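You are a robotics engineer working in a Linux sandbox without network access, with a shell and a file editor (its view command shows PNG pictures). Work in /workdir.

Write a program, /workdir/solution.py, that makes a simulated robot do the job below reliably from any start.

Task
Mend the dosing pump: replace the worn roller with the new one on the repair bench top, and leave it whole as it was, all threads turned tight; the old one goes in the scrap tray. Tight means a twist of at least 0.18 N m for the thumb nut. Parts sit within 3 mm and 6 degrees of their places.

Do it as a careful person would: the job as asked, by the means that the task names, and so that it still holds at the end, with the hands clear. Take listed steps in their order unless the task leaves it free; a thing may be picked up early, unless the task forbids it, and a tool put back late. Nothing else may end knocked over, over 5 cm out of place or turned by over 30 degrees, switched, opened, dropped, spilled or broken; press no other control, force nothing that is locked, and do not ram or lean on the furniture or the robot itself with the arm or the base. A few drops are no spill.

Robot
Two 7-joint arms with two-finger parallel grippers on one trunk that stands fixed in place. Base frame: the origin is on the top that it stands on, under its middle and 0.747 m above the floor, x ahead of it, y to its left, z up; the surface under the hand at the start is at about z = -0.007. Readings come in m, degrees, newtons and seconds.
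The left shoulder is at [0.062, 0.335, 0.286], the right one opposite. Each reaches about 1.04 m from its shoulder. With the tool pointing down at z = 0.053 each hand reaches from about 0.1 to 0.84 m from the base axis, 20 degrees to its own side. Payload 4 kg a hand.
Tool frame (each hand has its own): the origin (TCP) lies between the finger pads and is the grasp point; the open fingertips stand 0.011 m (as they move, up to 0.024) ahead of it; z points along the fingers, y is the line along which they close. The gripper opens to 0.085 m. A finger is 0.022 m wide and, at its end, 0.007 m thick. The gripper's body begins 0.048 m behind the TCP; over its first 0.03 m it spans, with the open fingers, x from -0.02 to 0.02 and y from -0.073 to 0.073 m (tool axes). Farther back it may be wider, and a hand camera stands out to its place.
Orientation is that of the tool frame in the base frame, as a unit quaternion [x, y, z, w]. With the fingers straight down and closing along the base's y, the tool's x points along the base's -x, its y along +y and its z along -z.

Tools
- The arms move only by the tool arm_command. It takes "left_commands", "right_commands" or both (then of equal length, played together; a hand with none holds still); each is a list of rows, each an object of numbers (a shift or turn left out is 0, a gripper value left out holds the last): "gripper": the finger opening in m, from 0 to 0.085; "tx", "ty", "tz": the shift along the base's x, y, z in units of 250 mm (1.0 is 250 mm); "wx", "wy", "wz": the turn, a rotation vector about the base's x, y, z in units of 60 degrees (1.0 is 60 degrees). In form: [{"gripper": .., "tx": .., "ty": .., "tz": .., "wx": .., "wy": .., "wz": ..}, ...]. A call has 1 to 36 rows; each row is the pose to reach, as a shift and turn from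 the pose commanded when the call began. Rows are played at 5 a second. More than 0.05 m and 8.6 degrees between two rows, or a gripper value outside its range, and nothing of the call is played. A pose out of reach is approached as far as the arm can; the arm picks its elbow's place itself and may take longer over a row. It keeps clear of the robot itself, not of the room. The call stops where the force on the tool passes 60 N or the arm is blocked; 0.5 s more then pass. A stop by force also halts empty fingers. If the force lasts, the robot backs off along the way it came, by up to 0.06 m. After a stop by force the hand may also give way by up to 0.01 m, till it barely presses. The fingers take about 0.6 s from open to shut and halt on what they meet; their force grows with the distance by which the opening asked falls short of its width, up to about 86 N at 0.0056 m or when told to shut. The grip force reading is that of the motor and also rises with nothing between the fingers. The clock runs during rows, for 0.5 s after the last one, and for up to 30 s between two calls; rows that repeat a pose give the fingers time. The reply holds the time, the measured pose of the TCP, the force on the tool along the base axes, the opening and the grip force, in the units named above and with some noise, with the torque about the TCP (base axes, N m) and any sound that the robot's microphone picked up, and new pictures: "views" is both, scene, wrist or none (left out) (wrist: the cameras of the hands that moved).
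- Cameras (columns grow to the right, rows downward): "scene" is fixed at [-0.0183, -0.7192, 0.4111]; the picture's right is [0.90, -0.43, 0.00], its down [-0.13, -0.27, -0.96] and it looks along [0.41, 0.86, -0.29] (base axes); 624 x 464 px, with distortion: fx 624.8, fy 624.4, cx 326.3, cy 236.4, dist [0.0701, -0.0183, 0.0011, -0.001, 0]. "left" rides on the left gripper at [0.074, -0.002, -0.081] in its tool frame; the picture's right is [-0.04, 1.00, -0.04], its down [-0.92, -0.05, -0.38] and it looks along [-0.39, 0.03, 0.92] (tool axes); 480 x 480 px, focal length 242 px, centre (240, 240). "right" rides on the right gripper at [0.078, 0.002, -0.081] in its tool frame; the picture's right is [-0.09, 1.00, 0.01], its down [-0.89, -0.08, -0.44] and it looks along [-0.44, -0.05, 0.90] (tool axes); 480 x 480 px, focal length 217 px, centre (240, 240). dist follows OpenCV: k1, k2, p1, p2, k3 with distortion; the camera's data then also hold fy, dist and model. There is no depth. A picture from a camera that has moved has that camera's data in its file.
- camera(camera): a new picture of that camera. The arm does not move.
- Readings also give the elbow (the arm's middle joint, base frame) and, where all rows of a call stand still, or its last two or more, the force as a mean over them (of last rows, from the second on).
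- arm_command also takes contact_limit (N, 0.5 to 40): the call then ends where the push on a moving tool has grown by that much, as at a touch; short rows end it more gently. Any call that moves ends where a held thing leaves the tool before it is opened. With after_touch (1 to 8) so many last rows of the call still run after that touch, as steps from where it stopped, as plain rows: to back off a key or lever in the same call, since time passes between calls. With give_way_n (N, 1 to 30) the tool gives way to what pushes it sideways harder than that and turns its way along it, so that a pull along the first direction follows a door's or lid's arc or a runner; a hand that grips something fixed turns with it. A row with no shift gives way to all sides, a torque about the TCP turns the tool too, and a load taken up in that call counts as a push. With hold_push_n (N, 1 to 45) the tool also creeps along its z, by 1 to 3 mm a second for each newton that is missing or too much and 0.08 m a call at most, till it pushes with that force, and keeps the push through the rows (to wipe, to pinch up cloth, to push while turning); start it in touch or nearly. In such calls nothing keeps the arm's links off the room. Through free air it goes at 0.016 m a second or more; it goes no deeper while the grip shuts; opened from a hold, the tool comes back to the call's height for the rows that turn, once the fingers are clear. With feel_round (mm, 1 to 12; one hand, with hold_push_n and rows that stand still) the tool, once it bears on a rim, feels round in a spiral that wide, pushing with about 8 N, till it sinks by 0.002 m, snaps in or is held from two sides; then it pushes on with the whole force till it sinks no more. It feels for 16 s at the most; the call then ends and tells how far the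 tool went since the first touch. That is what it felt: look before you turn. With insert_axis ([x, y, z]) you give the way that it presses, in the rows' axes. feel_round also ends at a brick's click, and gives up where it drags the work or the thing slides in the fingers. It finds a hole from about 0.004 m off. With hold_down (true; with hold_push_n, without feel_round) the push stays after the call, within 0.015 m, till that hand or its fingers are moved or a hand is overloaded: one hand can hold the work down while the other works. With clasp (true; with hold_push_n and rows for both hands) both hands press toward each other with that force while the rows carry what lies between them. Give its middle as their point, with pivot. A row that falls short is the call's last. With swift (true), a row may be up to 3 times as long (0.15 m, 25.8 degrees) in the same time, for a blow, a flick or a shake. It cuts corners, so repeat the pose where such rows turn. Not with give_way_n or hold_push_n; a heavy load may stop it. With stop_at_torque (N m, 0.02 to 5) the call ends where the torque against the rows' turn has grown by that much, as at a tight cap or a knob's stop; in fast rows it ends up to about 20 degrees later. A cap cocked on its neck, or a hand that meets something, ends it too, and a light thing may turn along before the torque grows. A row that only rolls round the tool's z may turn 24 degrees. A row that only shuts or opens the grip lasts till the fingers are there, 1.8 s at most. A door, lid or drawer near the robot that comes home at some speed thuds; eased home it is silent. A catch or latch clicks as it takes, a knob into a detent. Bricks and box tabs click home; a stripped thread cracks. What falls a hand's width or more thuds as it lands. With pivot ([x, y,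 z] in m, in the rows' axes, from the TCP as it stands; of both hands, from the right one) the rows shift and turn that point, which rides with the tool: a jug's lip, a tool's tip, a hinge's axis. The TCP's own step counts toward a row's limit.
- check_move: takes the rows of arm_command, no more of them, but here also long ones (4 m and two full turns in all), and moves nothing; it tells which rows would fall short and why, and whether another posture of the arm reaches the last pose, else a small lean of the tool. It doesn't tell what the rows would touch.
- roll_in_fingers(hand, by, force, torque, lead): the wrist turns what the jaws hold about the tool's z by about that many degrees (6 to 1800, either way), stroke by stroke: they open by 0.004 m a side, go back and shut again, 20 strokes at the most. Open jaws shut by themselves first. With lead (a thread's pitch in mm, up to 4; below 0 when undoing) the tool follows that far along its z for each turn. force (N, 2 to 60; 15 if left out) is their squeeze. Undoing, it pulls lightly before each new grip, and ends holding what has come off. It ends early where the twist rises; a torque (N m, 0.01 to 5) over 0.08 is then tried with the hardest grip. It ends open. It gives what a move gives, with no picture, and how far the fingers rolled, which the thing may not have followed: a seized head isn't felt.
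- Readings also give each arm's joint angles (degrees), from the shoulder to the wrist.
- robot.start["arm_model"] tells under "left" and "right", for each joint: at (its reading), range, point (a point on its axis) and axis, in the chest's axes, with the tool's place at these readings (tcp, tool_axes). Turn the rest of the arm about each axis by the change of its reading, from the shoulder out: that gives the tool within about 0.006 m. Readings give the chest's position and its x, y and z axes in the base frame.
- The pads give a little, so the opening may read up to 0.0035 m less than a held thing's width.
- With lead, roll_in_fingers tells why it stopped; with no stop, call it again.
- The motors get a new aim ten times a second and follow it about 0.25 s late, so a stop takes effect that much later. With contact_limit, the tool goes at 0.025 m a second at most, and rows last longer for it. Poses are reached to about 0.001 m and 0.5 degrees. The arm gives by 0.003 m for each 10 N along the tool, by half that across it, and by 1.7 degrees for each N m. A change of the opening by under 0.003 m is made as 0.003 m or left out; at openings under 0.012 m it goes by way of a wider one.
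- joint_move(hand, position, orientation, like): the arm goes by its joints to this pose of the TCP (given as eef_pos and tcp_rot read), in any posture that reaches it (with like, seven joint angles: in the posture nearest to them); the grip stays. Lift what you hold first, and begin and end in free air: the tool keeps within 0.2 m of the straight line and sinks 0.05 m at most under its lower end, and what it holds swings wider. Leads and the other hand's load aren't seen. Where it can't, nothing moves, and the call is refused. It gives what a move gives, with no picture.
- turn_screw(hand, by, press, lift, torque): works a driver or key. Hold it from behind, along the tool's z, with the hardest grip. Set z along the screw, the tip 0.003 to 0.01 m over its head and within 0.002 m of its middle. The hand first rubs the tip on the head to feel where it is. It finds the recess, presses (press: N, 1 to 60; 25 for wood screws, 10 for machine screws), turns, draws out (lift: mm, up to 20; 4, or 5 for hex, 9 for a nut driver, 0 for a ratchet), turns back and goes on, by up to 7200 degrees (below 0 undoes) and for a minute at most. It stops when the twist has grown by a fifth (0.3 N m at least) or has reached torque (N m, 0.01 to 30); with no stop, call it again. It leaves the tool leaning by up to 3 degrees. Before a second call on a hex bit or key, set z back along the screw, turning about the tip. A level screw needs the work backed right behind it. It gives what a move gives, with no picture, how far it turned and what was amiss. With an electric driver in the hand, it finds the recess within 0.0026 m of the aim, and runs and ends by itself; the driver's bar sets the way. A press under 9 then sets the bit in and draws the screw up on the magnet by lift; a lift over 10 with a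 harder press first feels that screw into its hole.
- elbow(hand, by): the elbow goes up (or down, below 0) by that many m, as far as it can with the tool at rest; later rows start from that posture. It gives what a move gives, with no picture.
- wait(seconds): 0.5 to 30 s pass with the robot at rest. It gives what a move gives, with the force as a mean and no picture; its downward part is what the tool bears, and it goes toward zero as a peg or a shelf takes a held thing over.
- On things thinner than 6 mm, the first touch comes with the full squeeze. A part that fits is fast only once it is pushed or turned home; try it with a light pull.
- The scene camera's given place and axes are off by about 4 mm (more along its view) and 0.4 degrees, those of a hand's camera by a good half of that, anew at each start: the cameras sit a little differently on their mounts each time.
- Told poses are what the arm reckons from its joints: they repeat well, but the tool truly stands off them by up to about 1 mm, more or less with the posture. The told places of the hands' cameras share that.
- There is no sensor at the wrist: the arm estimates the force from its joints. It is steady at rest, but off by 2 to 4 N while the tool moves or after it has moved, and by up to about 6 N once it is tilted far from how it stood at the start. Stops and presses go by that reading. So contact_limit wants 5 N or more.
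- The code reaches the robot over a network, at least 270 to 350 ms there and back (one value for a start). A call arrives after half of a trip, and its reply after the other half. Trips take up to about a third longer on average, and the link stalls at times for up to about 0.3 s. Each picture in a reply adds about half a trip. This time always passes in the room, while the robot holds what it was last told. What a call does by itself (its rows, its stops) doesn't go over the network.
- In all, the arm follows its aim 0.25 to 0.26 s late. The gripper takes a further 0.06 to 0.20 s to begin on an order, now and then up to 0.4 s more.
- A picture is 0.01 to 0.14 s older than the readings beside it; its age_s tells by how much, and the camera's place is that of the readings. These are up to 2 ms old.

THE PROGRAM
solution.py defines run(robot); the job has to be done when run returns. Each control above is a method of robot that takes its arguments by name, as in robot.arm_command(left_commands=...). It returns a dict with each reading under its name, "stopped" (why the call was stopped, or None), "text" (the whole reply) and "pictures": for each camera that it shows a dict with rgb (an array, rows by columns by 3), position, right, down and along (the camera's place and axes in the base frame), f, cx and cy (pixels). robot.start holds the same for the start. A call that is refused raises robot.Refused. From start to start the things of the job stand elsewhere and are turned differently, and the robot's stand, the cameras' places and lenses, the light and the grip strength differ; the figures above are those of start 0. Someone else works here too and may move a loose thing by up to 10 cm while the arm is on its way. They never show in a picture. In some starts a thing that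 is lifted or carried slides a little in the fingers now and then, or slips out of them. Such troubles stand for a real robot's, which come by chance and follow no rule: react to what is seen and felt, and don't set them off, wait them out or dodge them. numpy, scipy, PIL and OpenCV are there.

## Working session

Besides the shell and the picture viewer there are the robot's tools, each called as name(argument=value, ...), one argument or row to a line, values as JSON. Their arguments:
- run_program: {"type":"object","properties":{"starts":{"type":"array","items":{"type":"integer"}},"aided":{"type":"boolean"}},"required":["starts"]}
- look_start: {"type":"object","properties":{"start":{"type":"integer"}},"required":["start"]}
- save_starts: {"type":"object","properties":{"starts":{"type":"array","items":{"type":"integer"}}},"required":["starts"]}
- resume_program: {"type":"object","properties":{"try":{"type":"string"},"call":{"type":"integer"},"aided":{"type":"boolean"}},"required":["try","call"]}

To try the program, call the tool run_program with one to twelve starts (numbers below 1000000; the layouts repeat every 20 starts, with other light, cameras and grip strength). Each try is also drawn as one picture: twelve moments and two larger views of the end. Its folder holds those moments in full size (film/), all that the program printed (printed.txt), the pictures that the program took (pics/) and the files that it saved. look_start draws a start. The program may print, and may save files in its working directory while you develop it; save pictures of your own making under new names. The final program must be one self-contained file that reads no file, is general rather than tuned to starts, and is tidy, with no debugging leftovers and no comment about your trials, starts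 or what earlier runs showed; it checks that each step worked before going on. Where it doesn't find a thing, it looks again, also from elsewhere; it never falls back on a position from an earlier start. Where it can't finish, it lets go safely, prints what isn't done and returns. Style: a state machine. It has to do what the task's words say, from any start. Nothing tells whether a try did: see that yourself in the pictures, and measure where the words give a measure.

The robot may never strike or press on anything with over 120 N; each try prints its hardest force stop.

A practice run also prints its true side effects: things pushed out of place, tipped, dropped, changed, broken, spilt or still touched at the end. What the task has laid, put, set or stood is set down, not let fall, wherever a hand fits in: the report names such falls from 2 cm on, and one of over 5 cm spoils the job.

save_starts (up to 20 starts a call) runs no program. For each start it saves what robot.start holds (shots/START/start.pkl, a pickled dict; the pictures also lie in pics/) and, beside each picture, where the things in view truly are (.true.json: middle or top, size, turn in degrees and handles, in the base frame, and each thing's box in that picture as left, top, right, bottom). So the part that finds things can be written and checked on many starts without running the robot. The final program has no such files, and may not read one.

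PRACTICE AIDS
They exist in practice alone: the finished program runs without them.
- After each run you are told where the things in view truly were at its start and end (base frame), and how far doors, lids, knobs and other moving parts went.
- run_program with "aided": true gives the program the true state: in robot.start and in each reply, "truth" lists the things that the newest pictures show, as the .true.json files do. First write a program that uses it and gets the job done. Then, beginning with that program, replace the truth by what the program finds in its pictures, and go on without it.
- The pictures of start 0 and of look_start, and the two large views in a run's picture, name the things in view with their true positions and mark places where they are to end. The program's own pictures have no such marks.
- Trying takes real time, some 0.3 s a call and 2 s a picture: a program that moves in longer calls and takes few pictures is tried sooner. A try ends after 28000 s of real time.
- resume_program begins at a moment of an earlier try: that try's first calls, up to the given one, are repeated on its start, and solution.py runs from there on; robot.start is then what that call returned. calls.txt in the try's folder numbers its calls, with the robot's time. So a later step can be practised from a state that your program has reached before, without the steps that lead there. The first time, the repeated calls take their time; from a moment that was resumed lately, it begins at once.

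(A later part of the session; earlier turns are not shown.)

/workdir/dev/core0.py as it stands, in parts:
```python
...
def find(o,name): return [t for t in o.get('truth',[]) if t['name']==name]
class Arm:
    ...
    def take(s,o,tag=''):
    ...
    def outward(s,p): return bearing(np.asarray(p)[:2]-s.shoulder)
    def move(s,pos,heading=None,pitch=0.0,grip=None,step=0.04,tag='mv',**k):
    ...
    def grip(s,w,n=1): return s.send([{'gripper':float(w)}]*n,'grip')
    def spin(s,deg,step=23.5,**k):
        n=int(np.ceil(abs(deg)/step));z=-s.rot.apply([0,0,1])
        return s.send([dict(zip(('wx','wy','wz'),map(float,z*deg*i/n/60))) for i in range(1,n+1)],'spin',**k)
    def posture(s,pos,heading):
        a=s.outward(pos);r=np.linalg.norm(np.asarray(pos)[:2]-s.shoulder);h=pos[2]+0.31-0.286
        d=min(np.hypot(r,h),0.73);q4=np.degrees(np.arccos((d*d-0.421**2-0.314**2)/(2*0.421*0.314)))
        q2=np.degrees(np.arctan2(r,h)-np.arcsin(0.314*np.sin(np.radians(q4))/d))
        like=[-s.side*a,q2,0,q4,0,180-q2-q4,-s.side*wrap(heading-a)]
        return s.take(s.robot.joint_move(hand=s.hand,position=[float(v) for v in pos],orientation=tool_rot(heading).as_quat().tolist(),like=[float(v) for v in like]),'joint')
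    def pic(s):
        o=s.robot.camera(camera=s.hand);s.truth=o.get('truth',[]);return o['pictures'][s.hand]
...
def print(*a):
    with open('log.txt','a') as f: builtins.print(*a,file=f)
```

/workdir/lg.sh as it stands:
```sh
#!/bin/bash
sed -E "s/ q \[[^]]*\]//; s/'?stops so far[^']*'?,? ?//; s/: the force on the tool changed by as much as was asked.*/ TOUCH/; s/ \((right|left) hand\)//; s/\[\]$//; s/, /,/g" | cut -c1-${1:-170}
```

run_program(
  starts=[1,2,3,7,8,9,10,11,12,13],
  aided=true,
)

```text
start 1: the program ran to its end; ended at 138 s after 66 calls; force stops 0; side effects: none; picture: runs/010_start1/film.png
truly, at the start (base frame, m): roller middle [0.299, 0.117, 0.005], turned -136.0 degrees; roller middle [0.531, -0.024, 0.069], turned -169.0 degrees; roller middle [0.574, -0.016, 0.069], turned -169.0 degrees; rotor plate middle [0.549, -0.001, 0.089], turned -169.0 degrees; pump cover middle [0.552, -0.019, 0.091], turned -169.0 degrees; shaft cap middle [0.55, -0.007, 0.105], turned -169.0 degrees; thumb nut middle [0.562, -0.068, 0.09], turned -169.0 degrees; thumb nut middle [0.597, 0.033, 0.09], turned -169.0 degrees; thumb nut middle [0.492, 0.013, 0.09], turned -169.0 degrees; worn roller middle [0.546, 0.017, 0.069], turned -169.0 degrees; head scrap top [0.734, 0.018, -0.004], turned -171.0 degrees; leaflet middle [0.455, -0.305, 0.117], turned 178.0 degrees; pump body middle [0.55, -0.006, 0.05], turned -169.0 degrees; scrap tray middle [0.734, 0.018, 0.007], turned -171.0 degrees
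truly, at the end (base frame, m): roller middle [0.344, 0.135, 0.002], turned -169.0 degrees; roller middle [0.531, -0.024, 0.069], turned -169.0 degrees; roller middle [0.574, -0.016, 0.069], turned -169.0 degrees; rotor plate middle [0.549, -0.001, 0.089], turned -169.0 degrees; pump cover middle [0.552, -0.019, 0.091], turned -169.0 degrees; shaft cap middle [0.55, -0.007, 0.105], turned -169.0 degrees; thumb nut middle [0.562, -0.068, 0.09], turned -169.0 degrees; thumb nut middle [0.597, 0.033, 0.09], turned -169.0 degrees; thumb nut middle [0.492, 0.013, 0.09], turned -169.0 degrees; worn roller middle [0.546, 0.017, 0.069], turned -169.0 degrees; head scrap top [0.734, 0.018, -0.004], turned -171.0 degrees; pump body middle [0.55, -0.006, 0.05], turned -169.0 degrees; leaflet middle [0.495, -0.639, 0.117], turned 15.0 degrees

start 2: the program ran to its end; ended at 146 s after 72 calls; force stops 0; side effects: none; picture: runs/010_start2/film.png
truly, at the start (base frame, m): roller middle [0.16, 0.061, 0.008], turned -162.0 degrees; roller middle [0.382, -0.039, 0.078], turned 160.0 degrees; roller middle [0.427, -0.055, 0.078], turned 160.0 degrees; rotor plate middle [0.411, -0.028, 0.1], turned 160.0 degrees; pump cover middle [0.405, -0.046, 0.101], turned 160.0 degrees; shaft cap middle [0.409, -0.034, 0.117], turned 160.0 degrees; thumb nut middle [0.386, -0.098, 0.1], turned 160.0 degrees; thumb nut middle [0.476, -0.022, 0.1], turned 160.0 degrees; thumb nut middle [0.366, 0.018, 0.102], turned -27.0 degrees; worn roller middle [0.418, -0.008, 0.078], turned 160.0 degrees; head scrap top [0.656, -0.007, -0.002], turned -139.0 degrees; leaflet middle [0.406, -0.31, 0.129], turned 176.0 degrees; pump body middle [0.41, -0.033, 0.056],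 turned 160.0 degrees; scrap tray middle [0.656, -0.007, 0.008], turned -139.0 degrees
truly, at the end (base frame, m): roller middle [0.208, 0.046, 0.008], turned -162.0 degrees; roller middle [0.382, -0.039, 0.078], turned 160.0 degrees; roller middle [0.427, -0.055, 0.078], turned 160.0 degrees; rotor plate middle [0.411, -0.028, 0.1], turned 160.0 degrees; pump cover middle [0.405, -0.046, 0.101], turned 160.0 degrees; shaft cap middle [0.409, -0.034, 0.117], turned 160.0 degrees; thumb nut middle [0.386, -0.098, 0.1], turned 160.0 degrees; thumb nut middle [0.476, -0.022, 0.1], turned 160.0 degrees; thumb nut middle [0.366, 0.018, 0.102], turned -27.0 degrees; worn roller middle [0.418, -0.008, 0.078], turned 160.0 degrees; head scrap top [0.656, -0.007, -0.002], turned -139.0 degrees; pump body middle [0.41, -0.033, 0.056], turned 160.0 degrees; leaflet middle [0.406, -0.31, 0.129], turned 176.0 degrees

start 3: the program ran to its end; ended at 164 s after 84 calls; force stops 0; side effects: none; picture: runs/010_start3/film.png
truly, at the start (base frame, m): roller middle [0.446, -0.209, 0.003], turned -161.0 degrees; roller middle [0.319, -0.119, 0.069], turned -78.0 degrees; roller middle [0.309, -0.075, 0.069], turned -78.0 degrees; rotor plate middle [0.295, -0.101, 0.09], turned -78.0 degrees; pump cover middle [0.313, -0.097, 0.092], turned -78.0 degrees; shaft cap middle [0.301, -0.1, 0.107], turned -78.0 degrees; thumb nut middle [0.364, -0.086, 0.091], turned -78.0 degrees; thumb nut middle [0.258, -0.052, 0.092], turned -62.0 degrees; thumb nut middle [0.282, -0.161, 0.091], turned -78.0 degrees; worn roller middle [0.276, -0.105, 0.069], turned -78.0 degrees; head scrap top [0.363, 0.187, -0.006], turned -110.0 degrees; leaflet middle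 [0.599, -0.005, 0.13], turned -81.0 degrees; scrap tray middle [0.363, 0.187, 0.005], turned -110.0 degrees; pump body middle [0.3, -0.1, 0.049], turned -78.0 degrees
truly, at the end (base frame, m): roller middle [0.447, -0.208, 0.003], turned -160.0 degrees; roller middle [0.319, -0.119, 0.069], turned -78.0 degrees; roller middle [0.309, -0.075, 0.069], turned -78.0 degrees; rotor plate middle [0.295, -0.101, 0.09], turned -78.0 degrees; pump cover middle [0.313, -0.097, 0.092], turned -78.0 degrees; shaft cap middle [0.301, -0.1, 0.107], turned -78.0 degrees; thumb nut middle [0.364, -0.086, 0.091], turned -78.0 degrees; thumb nut middle [0.258, -0.052, 0.092], turned -62.0 degrees; thumb nut middle [0.282, -0.161, 0.091], turned -78.0 degrees; worn roller middle [0.276, -0.105, 0.069], turned -78.0 degrees; head scrap top [0.363, 0.187, -0.006], turned -110.0 degrees; pump body middle [0.3, -0.1, 0.049], turned -78.0 degrees; leaflet middle [0.599, -0.005, 0.13], turned -81.0 degrees; scrap tray middle [0.363, 0.187, 0.005], turned -110.0 degrees

start 7: the program ran to its end; ended at 171 s after 84 calls; force stops 0; side effects: none; picture: runs/010_start7/film.png
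truly, at the start (base frame, m): roller middle [0.352, 0.06, 0.008], turned -128.0 degrees; roller middle [0.485, -0.025, 0.071], turned -170.0 degrees; roller middle [0.527, -0.018, 0.071], turned -170.0 degrees; rotor plate middle [0.503, -0.003, 0.091], turned -170.0 degrees; pump cover middle [0.506, -0.02, 0.093], turned -170.0 degrees; shaft cap middle [0.504, -0.009, 0.107], turned -170.0 degrees; thumb nut middle [0.514, -0.069, 0.092], turned -170.0 degrees; thumb nut middle [0.551, 0.03, 0.092], turned -170.0 degrees; thumb nut middle [0.447, 0.012, 0.093], turned -27.0 degrees; worn roller middle [0.5, 0.015, 0.071], turned -170.0 degrees; head scrap top [0.695, 0.062, 0.0], turned -169.0 degrees; leaflet middle [0.395, -0.279, 0.122], turned -170.0 degrees; pump body middle [0.504, -0.008, 0.052], turned -170.0 degrees; scrap tray middle [0.695, 0.062, 0.01], turned -169.0 degrees
truly, at the end (base frame, m): roller middle [0.355, 0.057, 0.008], turned -118.0 degrees; roller middle [0.485, -0.025, 0.071], turned -170.0 degrees; roller middle [0.527, -0.018, 0.071], turned -170.0 degrees; rotor plate middle [0.503, -0.003, 0.091], turned -170.0 degrees; pump cover middle [0.506, -0.02, 0.093], turned -170.0 degrees; shaft cap middle [0.504, -0.009, 0.107], turned -170.0 degrees; thumb nut middle [0.514, -0.069, 0.092], turned -170.0 degrees; thumb nut middle [0.551, 0.03, 0.092], turned -170.0 degrees; thumb nut middle [0.447, 0.012, 0.093], turned -27.0 degrees; worn roller middle [0.5, 0.015, 0.071], turned -170.0 degrees; head scrap top [0.695, 0.062, 0.0], turned -169.0 degrees; pump body middle [0.504, -0.008, 0.052], turned -170.0 degrees; leaflet middle [0.395, -0.279, 0.122], turned -170.0 degrees; scrap tray middle [0.695, 0.062, 0.01], turned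 -169.0 degrees; brass piston middle [0.247, -0.83, 0.02], turned -3.0 degrees

start 8: the program ran to its end; ended at 176 s after 84 calls; force stops 0; side effects: none; picture: runs/010_start8/film.png
truly, at the start (base frame, m): roller middle [0.593, -0.021, 0.008], turned 143.0 degrees; roller middle [0.502, -0.004, 0.07], turned -9.0 degrees; roller middle [0.46, 0.003, 0.07], turned -9.0 degrees; rotor plate middle [0.478, -0.019, 0.09], turned -9.0 degrees; pump cover middle [0.481, -0.002, 0.091], turned -9.0 degrees; shaft cap middle [0.479, -0.013, 0.105], turned -9.0 degrees; thumb nut middle [0.489, 0.047, 0.09], turned -9.0 degrees; thumb nut middle [0.423, -0.034, 0.091], turned -125.0 degrees; thumb nut middle [0.526, -0.051, 0.091], turned 140.0 degrees; worn roller middle [0.475, -0.037, 0.07], turned -9.0 degrees; head scrap top [0.31, -0.15, -0.001], turned -37.0 degrees; leaflet middle [0.456, 0.218, 0.135], turned 9.0 degrees; pump body middle [0.479, -0.014, 0.051], turned -9.0 degrees; scrap tray middle [0.31, -0.15, 0.01], turned -37.0 degrees
truly, at the end (base frame, m): roller middle [0.596, -0.023, 0.008], turned 141.0 degrees; roller middle [0.502, -0.004, 0.07], turned -9.0 degrees; roller middle [0.46, 0.003, 0.07], turned -9.0 degrees; rotor plate middle [0.478, -0.019, 0.09], turned -9.0 degrees; pump cover middle [0.481, -0.002, 0.091], turned -9.0 degrees; shaft cap middle [0.479, -0.013, 0.105], turned -9.0 degrees; thumb nut middle [0.489, 0.047, 0.09], turned -9.0 degrees; thumb nut middle [0.423, -0.034, 0.091], turned -125.0 degrees; thumb nut middle [0.526, -0.051, 0.091], turned 140.0 degrees; worn roller middle [0.475, -0.037, 0.07], turned -9.0 degrees; head scrap top [0.31, -0.15, -0.001], turned -37.0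 degrees; pump body middle [0.479, -0.014, 0.051], turned -9.0 degrees; leaflet middle [0.456, 0.218, 0.135], turned 9.0 degrees; scrap tray middle [0.31, -0.15, 0.01], turned -37.0 degrees

start 9: the program ran to its end; ended at 184 s after 84 calls; force stops 0; side effects: none; picture: runs/010_start9/film.png
truly, at the start (base frame, m): roller middle [0.465, -0.151, 0.007], turned 72.0 degrees; roller middle [0.531, 0.018, 0.073], turned 169.0 degrees; roller middle [0.575, 0.009, 0.073], turned 169.0 degrees; rotor plate middle [0.557, 0.033, 0.094], turned 169.0 degrees; pump cover middle [0.553, 0.015, 0.095], turned 169.0 degrees; shaft cap middle [0.555, 0.027, 0.11], turned 169.0 degrees; thumb nut middle [0.543, -0.036, 0.094], turned 169.0 degrees; thumb nut middle [0.616, 0.047, 0.095], turned 33.0 degrees; thumb nut middle [0.508, 0.068, 0.094], turned 169.0 degrees; worn roller middle [0.56, 0.052, 0.073], turned 169.0 degrees; head scrap top [0.749, -0.069, -0.002], turned 160.0 degrees; leaflet middle [0.532, -0.307, 0.132], turned -177.0 degrees; pump body middle [0.556, 0.028, 0.053], turned 169.0 degrees; scrap tray middle [0.749, -0.069, 0.009], turned 160.0 degrees; leaflet middle [0.568, -0.586, 0.132], turned 2.0 degrees
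truly, at the end (base frame, m): roller middle [0.466, -0.154, 0.007], turned 71.0 degrees; roller middle [0.531, 0.018, 0.073], turned 169.0 degrees; roller middle [0.575, 0.009, 0.073], turned 169.0 degrees; rotor plate middle [0.557, 0.033, 0.094], turned 169.0 degrees; pump cover middle [0.553, 0.015, 0.095], turned 169.0 degrees; shaft cap middle [0.555, 0.027, 0.11], turned 169.0 degrees; thumb nut middle [0.543, -0.036, 0.094], turned 169.0 degrees; thumb nut middle [0.616, 0.047, 0.095], turned 33.0 degrees; thumb nut middle [0.508, 0.068, 0.094], turned 169.0 degrees; worn roller middle [0.56, 0.052, 0.073], turned 169.0 degrees; head scrap top [0.749, -0.069, -0.002], turned 160.0 degrees; leaflet middle [0.532, -0.307, 0.132], turned -177.0 degrees; pump body middle [0.556, 0.028, 0.053], turned 169.0 degrees; scrap tray middle [0.749, -0.069, 0.009], turned 160.0 degrees; brass piston middle [0.274, -0.839, 0.016], turned -3.0 degrees

start 10: the program ran to its end; ended at 173 s after 84 calls; force stops 0; side effects: none; picture: runs/010_start10/film.png
truly, at the start (base frame, m): roller middle [0.479, 0.155, 0.008], turned -40.0 degrees; roller middle [0.476, -0.037, 0.069], turned 160.0 degrees; roller middle [0.515, -0.051, 0.069], turned 160.0 degrees; rotor plate middle [0.501, -0.027, 0.089], turned 160.0 degrees; pump cover middle [0.496, -0.043, 0.09], turned 160.0 degrees; shaft cap middle [0.499, -0.032, 0.104], turned 160.0 degrees; thumb nut middle [0.479, -0.088, 0.09], turned 39.0 degrees; thumb nut middle [0.558, -0.022, 0.09], turned 109.0 degrees; thumb nut middle [0.461, 0.013, 0.09], turned 28.0 degrees; worn roller middle [0.508, -0.01, 0.069], turned 160.0 degrees; head scrap top [0.779, 0.063, 0.0], turned -165.0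 degrees; leaflet middle [0.497, -0.274, 0.126], turned 156.0 degrees; pump body middle [0.5, -0.031, 0.051], turned 160.0 degrees; leaflet middle [0.408, -0.592, 0.126], turned -19.0 degrees
truly, at the end (base frame, m): roller middle [0.48, 0.156, 0.008], turned -53.0 degrees; roller middle [0.515, -0.051, 0.069], turned 160.0 degrees; rotor plate middle [0.501, -0.027, 0.089], turned 160.0 degrees; pump cover middle [0.496, -0.043, 0.09], turned 160.0 degrees; shaft cap middle [0.499, -0.032, 0.104], turned 160.0 degrees; thumb nut middle [0.479, -0.088, 0.09], turned 39.0 degrees; thumb nut middle [0.558, -0.022, 0.09], turned 109.0 degrees; thumb nut middle [0.461, 0.013, 0.09], turned 28.0 degrees; worn roller middle [0.508, -0.01, 0.069], turned 160.0 degrees; head scrap top [0.779, 0.063, 0.0], turned -165.0 degrees; pump body middle [0.5, -0.031, 0.051], turned 160.0 degrees; scrap tray middle [0.779, 0.063, 0.011], turned -165.0 degrees; leaflet middle [0.497, -0.274, 0.126], turned 156.0 degrees

start 11: the program ran to its end; ended at 142 s after 72 calls; force stops 0; side effects: none; picture: runs/010_start11/film.png
truly, at the start (base frame, m): roller middle [0.394, 0.055, 0.012], turned -15.0 degrees; roller middle [0.505, 0.081, 0.076], turned -172.0 degrees; roller middle [0.549, 0.086, 0.076], turned -172.0 degrees; rotor plate middle [0.525, 0.102, 0.097], turned -172.0 degrees; pump cover middle [0.527, 0.084, 0.098], turned -172.0 degrees; shaft cap middle [0.526, 0.096, 0.113], turned -172.0 degrees; thumb nut middle [0.534, 0.034, 0.098], turned 102.0 degrees; thumb nut middle [0.575, 0.134, 0.097], turned -172.0 degrees; thumb nut middle [0.468, 0.12, 0.097], turned -172.0 degrees; worn roller middle [0.522, 0.121, 0.076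], turned -172.0 degrees; head scrap top [0.824, 0.059, 0.003], turned -156.0 degrees; leaflet middle [0.464, -0.196, 0.134], turned -165.0 degrees; pump body middle [0.525, 0.098, 0.057], turned -172.0 degrees
truly, at the end (base frame, m): roller middle [0.404, 0.13, 0.012], turned -16.0 degrees; roller middle [0.505, 0.081, 0.076], turned -172.0 degrees; roller middle [0.549, 0.086, 0.076], turned -172.0 degrees; rotor plate middle [0.525, 0.102, 0.097], turned -172.0 degrees; pump cover middle [0.527, 0.084, 0.098], turned -172.0 degrees; shaft cap middle [0.526, 0.096, 0.113], turned -172.0 degrees; thumb nut middle [0.534, 0.034, 0.098], turned 102.0 degrees; thumb nut middle [0.575, 0.134, 0.097], turned -172.0 degrees; thumb nut middle [0.468, 0.12, 0.097], turned -172.0 degrees; worn roller middle [0.522, 0.121, 0.076], turned -172.0 degrees; head scrap top [0.824, 0.059, 0.003], turned -156.0 degrees; pump body middle [0.525, 0.098, 0.057], turned -172.0 degrees; leaflet middle [0.464, -0.196, 0.134], turned -165.0 degrees; brass piston middle [0.376, -0.794, 0.022], turned 6.0 degrees

start 12: the program ran to its end; ended at 177 s after 84 calls; force stops 0; side effects: none; picture: runs/010_start12/film.png
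truly, at the start (base frame, m): roller middle [0.411, 0.154, 0.007], turned 13.0 degrees; roller middle [0.5, -0.051, 0.07], turned -173.0 degrees; roller middle [0.542, -0.046, 0.07], turned -173.0 degrees; rotor plate middle [0.519, -0.03, 0.089], turned -173.0 degrees; pump cover middle [0.521, -0.047, 0.091], turned -173.0 degrees; shaft cap middle [0.52, -0.036, 0.105], turned -173.0 degrees; thumb nut middle [0.527, -0.096, 0.09], turned -1.0 degrees; thumb nut middle [0.568, 0.001, 0.09], turned 68.0 degrees; thumb nut middle [0.464, -0.013, 0.091], turned 83.0 degrees; worn roller middle [0.516, -0.012, 0.07], turned -173.0 degrees; head scrap top [0.806, 0.035, -0.001], turned 155.0 degrees; leaflet middle [0.556, -0.335, 0.123], turned 177.0 degrees; pump body middle [0.519, -0.035, 0.051], turned -173.0 degrees
truly, at the end (base frame, m): roller middle [0.413, 0.155, 0.007], turned 9.0 degrees; roller middle [0.5, -0.051, 0.07], turned -173.0 degrees; roller middle [0.542, -0.046, 0.07], turned -173.0 degrees; rotor plate middle [0.519, -0.03, 0.089], turned -173.0 degrees; pump cover middle [0.521, -0.047, 0.091], turned -173.0 degrees; shaft cap middle [0.52, -0.036, 0.105], turned -173.0 degrees; thumb nut middle [0.527, -0.096, 0.09], turned -1.0 degrees; thumb nut middle [0.568, 0.001, 0.09], turned 68.0 degrees; thumb nut middle [0.464, -0.013, 0.091], turned 83.0 degrees; worn roller middle [0.516, -0.012, 0.07], turned -173.0 degrees; head scrap top [0.806, 0.035, -0.001], turned 155.0 degrees; pump body middle [0.519, -0.035, 0.051], turned -173.0 degrees; scrap tray middle [0.806, 0.035, 0.009], turned 155.0 degrees

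start 13: the program ran to its end; ended at 173 s after 84 calls; force stops 0; side effects: none; picture: runs/010_start13/film.png
truly, at the start (base frame, m): roller middle [0.285, 0.078, 0.006], turned 20.0 degrees; roller middle [0.477, 0.024, 0.071], turned 157.0 degrees; roller middle [0.518, 0.006, 0.071], turned 157.0 degrees; rotor plate middle [0.505, 0.033, 0.092], turned 157.0 degrees; pump cover middle [0.498, 0.016, 0.093], turned 157.0 degrees; shaft cap middle [0.503, 0.027, 0.108], turned 157.0 degrees; thumb nut middle [0.478, -0.031, 0.094], turned -77.0 degrees; thumb nut middle [0.566, 0.034, 0.092], turned 157.0 degrees; thumb nut middle [0.465, 0.078, 0.093], turned 59.0 degrees; worn roller middle [0.513, 0.051, 0.071], turned 157.0 degrees; head scrap top [0.767, -0.017, -0.003], turned -167.0 degrees; leaflet middle [0.439, -0.294, 0.121], turned 170.0 degrees; pump body middle [0.503, 0.028, 0.051], turned 157.0 degrees
truly, at the end (base frame, m): roller middle [0.287, 0.076, 0.006], turned 22.0 degrees; roller middle [0.477, 0.024, 0.071], turned 157.0 degrees; roller middle [0.518, 0.006, 0.071], turned 157.0 degrees; rotor plate middle [0.505, 0.033, 0.092], turned 157.0 degrees; pump cover middle [0.498, 0.016, 0.093], turned 157.0 degrees; shaft cap middle [0.503, 0.027, 0.108], turned 157.0 degrees; thumb nut middle [0.478, -0.031, 0.094], turned -77.0 degrees; thumb nut middle [0.566, 0.034, 0.092], turned 157.0 degrees; thumb nut middle [0.465, 0.078, 0.093], turned 59.0 degrees; worn roller middle [0.513, 0.051, 0.071], turned 157.0 degrees; head scrap top [0.767, -0.017, -0.003], turned -167.0 degrees; pump body middle [0.503, 0.028, 0.051], turned 157.0 degrees; leaflet middle [0.41, -0.587, 0.121], turned -3.0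 degrees; leaflet middle [0.439, -0.294, 0.121], turned 170.0 degrees; brass piston middle [0.228, -0.834, 0.015], turned -3.0 degrees
```

```bash
cd /workdir; for d in runs/010*; do echo $d; grep HELD $d/log.txt | sed -E 's/ +/ /g; s/HELD //; s/\. / /g; s/\.\]/]/; s/ 0\.0[0-9]+ \[0.*//' | awk '{k=$NF" "$(NF-1); if (NR==1 || $NF-p>1 || p-$NF>1 || $(NF-1)-q>1 || q-$(NF-1)>1 || /LOST|MOVED|lost/) printf "%d:%s; ", NR, $0; p=$NF; q=$(NF-1)} END {print NR}' | cut -c1-500; grep -E "heard|left the|out of reach" $d/log.txt | cut -d'q' -f2- | cut -c30-260 | head -2; done
```

```text
runs/010_start1
1: before [-0 0 26] -94 0; 10: over [-47 -44 196] -155 88; 11: back [ 16 -38 198] -128 90; 12: LOST [ 17 -38 198] -128 90; 13: MOVED [0.299 0.117] {'name': 'roller', 'centre': [0.337, 0.134, 0.002], 'size': [0.019, 0.019, 0.025], 'yaw': -170.0, 'tilt': 90, 'foot_top_z': [-0.011, 0.016]}; 14: before [-0 0 20] -134 90; 20: MOVED [0.337 0.134] {'name': 'roller', 'centre': [0.344, 0.135, 0.002], 'size': [0.019, 0.019, 0.025], 'yaw': -169.0, 'tilt': 90, 'foot_top_z': [-0.01, 0.014]}; 20
3] stopped in row 4 (left hand): the held thing left the tool; the commanded pose is now the measured one ['heard: thud', 'stopped in row 4 (left hand): the held thing left the tool; the commanded pose is now the measured one']
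runs/010_start10
1: before [ 0 0 26] -89 0; 24: down [ 2 0 26] -102 0; 30
runs/010_start11
1: before [ 0 -1 26] 25 0; 22: LOST [-39 -65 188] 23 0; 23: MOVED [0.394 0.055] {'name': 'roller', 'centre': [0.404, 0.13, 0.012], 'size': [0.02, 0.02, 0.025], 'yaw': -16.0, 'tilt': 0, 'foot_top_z': [-0.001, 0.025]}; 23
runs/010_start12
1: before [-0 -0 26] -41 0; 30
runs/010_start13
1: before [-1 0 25] 68 0; 30
runs/010_start2
1: before [-5 50 24] 122 0; 4: LOST [ -5 50 192] 122 0; 5: MOVED [0.16 0.061] {'name': 'roller', 'centre': [0.207, 0.044, 0.008], 'size': [0.021, 0.021, 0.027], 'yaw': -162.0, 'tilt': 0, 'foot_top_z': [-0.006, 0.022]}; 6: before [ 1 0 25] 130 0; 23
runs/010_start3
1: before [-0 -1 26] -178 0; 30
runs/010_start7
1: before [ 0 1 26] -85 0; 11: back [ 1 -0 26] -85 1; 12: down [ 1 0 26] -76 0; 30
runs/010_start8
1: before [ 0 -1 24] 176 0; 30
runs/010_start9
1: before [ 1 -0 25] 122 0; 30
```

```bash
cd /workdir; cat dev/core0.py > solution.py; cat >> solution.py <<'E'
def run(robot):
    a=Arm(robot,'left');b=Arm(robot,'right');b.move([*b.pos[:2],0.4]);b.move([0.3,-0.5,0.4],b.heading-45)
    a.move([*a.pos[:2],0.3])
    n=find(robot.start,'thumb nut')[-1];p=np.array(n['centre'][:2]);o=a.outward(p);w=n['size'][0];z=n['foot_top_z'][1]+0.013
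    a.posture([*p,0.25],o-110);a.pic()
    def show(): print('   TRUE',[(t['centre'],t['yaw']) for t in a.o['truth'] if t['name']=='pump body' or np.linalg.norm(np.array(t.get('centre',[0,0])[:2])-p)<0.01])
    a.move([*p,z+0.02],grip=w+0.01);a.move([*p,z]);a.grip(w-0.003);show()
    a.spin(200);show();a.grip(w+0.008);a.spin(30);a.grip(w-0.003)
    a.spin(-230,stop_at_torque=0.2);show();a.take(robot.wait(seconds=0.5),'wait')
    a.grip(w+0.008);a.spin(30);a.grip(w-0.003);a.spin(100);show()
    a.take(robot.roll_in_fingers(hand='left',by=360,lead=1,torque=0.3),'roll');show();print(a.o['text'].split('\n')[-4:])
    a.move([*p,z],o+40)
    for sq in (0.002,0.003,0.004,0.006,0.02):
        a.grip(w-sq)
        for i in range(4):
            a.spin(-4,step=1);show()
        a.grip(w+0.008)
E
```

```text
(no output)
```

run_program(
  starts=[1],
  aided=true,
)

```text
start 1: the program ran to its end; ended at 99 s after 50 calls; force stops 0; side effects: none; picture: runs/011_start1/film.png
truly, at the start (base frame, m): roller middle [0.299, 0.117, 0.005], turned -136.0 degrees; roller middle [0.531, -0.024, 0.069], turned -169.0 degrees; roller middle [0.574, -0.016, 0.069], turned -169.0 degrees; rotor plate middle [0.549, -0.001, 0.089], turned -169.0 degrees; pump cover middle [0.552, -0.019, 0.091], turned -169.0 degrees; shaft cap middle [0.55, -0.007, 0.105], turned -169.0 degrees; thumb nut middle [0.562, -0.068, 0.09], turned -169.0 degrees; thumb nut middle [0.597, 0.033, 0.09], turned -169.0 degrees; thumb nut middle [0.492, 0.013, 0.09], turned -169.0 degrees; worn roller middle [0.546, 0.017, 0.069], turned -169.0 degrees; head scrap top [0.734, 0.018, -0.004], turned -171.0 degrees; leaflet middle [0.455, -0.305, 0.117], turned 178.0 degrees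; pump body middle [0.55, -0.006, 0.05], turned -169.0 degrees; scrap tray middle [0.734, 0.018, 0.007], turned -171.0 degrees
truly, at the end (base frame, m): roller middle [0.299, 0.117, 0.005], turned -136.0 degrees; roller middle [0.529, -0.024, 0.069], turned -172.0 degrees; roller middle [0.573, -0.018, 0.069], turned -172.0 degrees; rotor plate middle [0.548, -0.003, 0.089], turned -172.0 degrees; pump cover middle [0.551, -0.02, 0.091], turned -172.0 degrees; shaft cap middle [0.549, -0.009, 0.105], turned -172.0 degrees; thumb nut middle [0.558, -0.07, 0.09], turned -172.0 degrees; thumb nut middle [0.598, 0.029, 0.09], turned -172.0 degrees; thumb nut middle [0.492, 0.015, 0.09], turned 136.0 degrees; worn roller middle [0.546, 0.016, 0.069], turned -172.0 degrees; head scrap top [0.734, 0.018, -0.004], turned -171.0 degrees; pump body middle [0.549, -0.007, 0.05], turned -172.0 degrees; scrap tray middle [0.734, 0.018, 0.007], turned -171.0 degrees; leaflet middle [0.455, -0.305, 0.117], turned 178.0 degrees; leaflet middle [0.495, -0.639, 0.117], turned 15.0 degrees
```

```bash
cd /workdir; tail -n +7 $(ls -d runs/* | tail -1)/log.txt | ./lg.sh 400 | sed -E 's/ p-?[0-9.]+ r-?[0-9.]+//; s/^l //; s/t=([0-9]+)[^ ]* \[[^]]*\]/\1/; s/ F \[[^]]*\]//' | tr '\n' '|' | sed -E 's/\|   TRUE \[\(\[[^]]*\],([-0-9]+).0\),\(\[[^]]*\],([-0-9]+).0\)\]/ N\1 P\2/g' | tr '|' '\n'
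```

```text
grip 12 h-146.4 w24.1 gf18 Tz 0.09   N-169 P-169
spin 16 h54.0 w24.1 gf18 Tz 0.09   N31 P-169
grip 18 h53.6 w31.8 gf0 Tz 0.1  
spin 19 h84.0 w31.8 gf0 Tz -0.13  
grip 20 h83.8 w24.1 gf18 Tz -0.11  
spin 22 h34.0 w24.1 gf18 Tz -0.03 stopped in row 3: the torque grew by the amount asked; the commanded pose is now the measured one ['stopped in row 3 (left hand): the torque grew by the amount asked; the commanded pose is now the measured one'] N-19 P-169
wait 23 h34.1 w24.1 gf18 Tz -0.05  
grip 25 h34.1 w31.8 gf0 Tz -0.02  
spin 26 h64.4 w31.8 gf0 Tz 0.0  
grip 28 h64.3 w24.1 gf18 Tz 0.08  
spin 30 h164.6 w24.1 gf18 Tz 0.05   N82 P-169
roll 49 h-48.5 w35.7 gf0 Tz -0.02 the twist at the wrist rose to the torque asked for ['fingers rolled: 272.0','strokes: 3','stopped: the twist at the wrist rose to the torque asked for'] N169 P-169
['chest axes: [[1.0,0.0,0.0],[0.0,1.0,0.0],[0.0,0.0,1.0]]','fingers rolled: 272.0','strokes: 3','stopped: the twist at the wrist rose to the torque asked for']
mv 51 h4.2 w35.7 gf0 Tz 0.01  
grip 52 h4.2 w24.1 gf18 Tz -0.01  
spin 54 h0.6 w23.4 gf17 Tz 0.37   N167 P-169
spin 56 h-3.1 w23.4 gf18 Tz 0.41   N165 P-169
spin 57 h-7.2 w23.4 gf18 Tz 0.35   N163 P-169
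spin 59 h-11.1 w24.1 gf18 Tz 0.45   N160 P-169
grip 61 h-11.9 w31.8 gf0 Tz 0.01  
grip 62 h-11.9 w24.1 gf18 Tz -0.05  
spin 64 h-15.2 w24.1 gf18 Tz 0.51   N157 P-169
spin 66 h-19.2 w24.1 gf18 Tz 0.46   N155 P-169
spin 67 h-23.1 w24.1 gf19 Tz 0.3   N154 P-169
spin 69 h-27.2 w24.1 gf18 Tz 0.38   N154 P-169
grip 70 h-27.9 w31.8 gf0 Tz -0.16  
grip 71 h-28.0 w24.1 gf19 Tz -0.2  
spin 73 h-31.2 w24.1 gf18 Tz 0.35   N153 P-169
spin 75 h-35.3 w24.1 gf19 Tz 0.37   N153 P-169
spin 76 h-39.4 w23.4 gf19 Tz 0.29   N152 P-169
spin 78 h-43.1 w24.1 gf19 Tz 0.45   N152 P-169
grip 79 h-44.0 w31.8 gf0 Tz -0.12  
grip 81 h-44.0 w24.1 gf24 Tz -0.18  
spin 82 h-47.0 w24.1 gf23 Tz 0.22   N149 P-169
spin 84 h-51.2 w24.1 gf24 Tz 0.64   N149 P-169
spin 86 h-55.0 w24.1 gf24 Tz 0.46   N148 P-169
spin 87 h-59.3 w24.1 gf23 Tz 0.46   N147 P-169
grip 89 h-60.1 w31.8 gf0 Tz -0.09  
grip 90 h-60.1 w24.1 gf40 Tz -0.19  
spin 92 h-63.1 w24.1 gf39 Tz 0.27   N144 P-170
spin 93 h-66.7 w24.1 gf40 Tz 0.58   N142 P-170
spin 95 h-71.0 w24.1 gf40 Tz 0.54   N139 P-171
spin 97 h-75.2 w23.4 gf40 Tz 0.43   N136 P-172
grip 98 h-75.7 w32.5 gf0 Tz -0.06  
```

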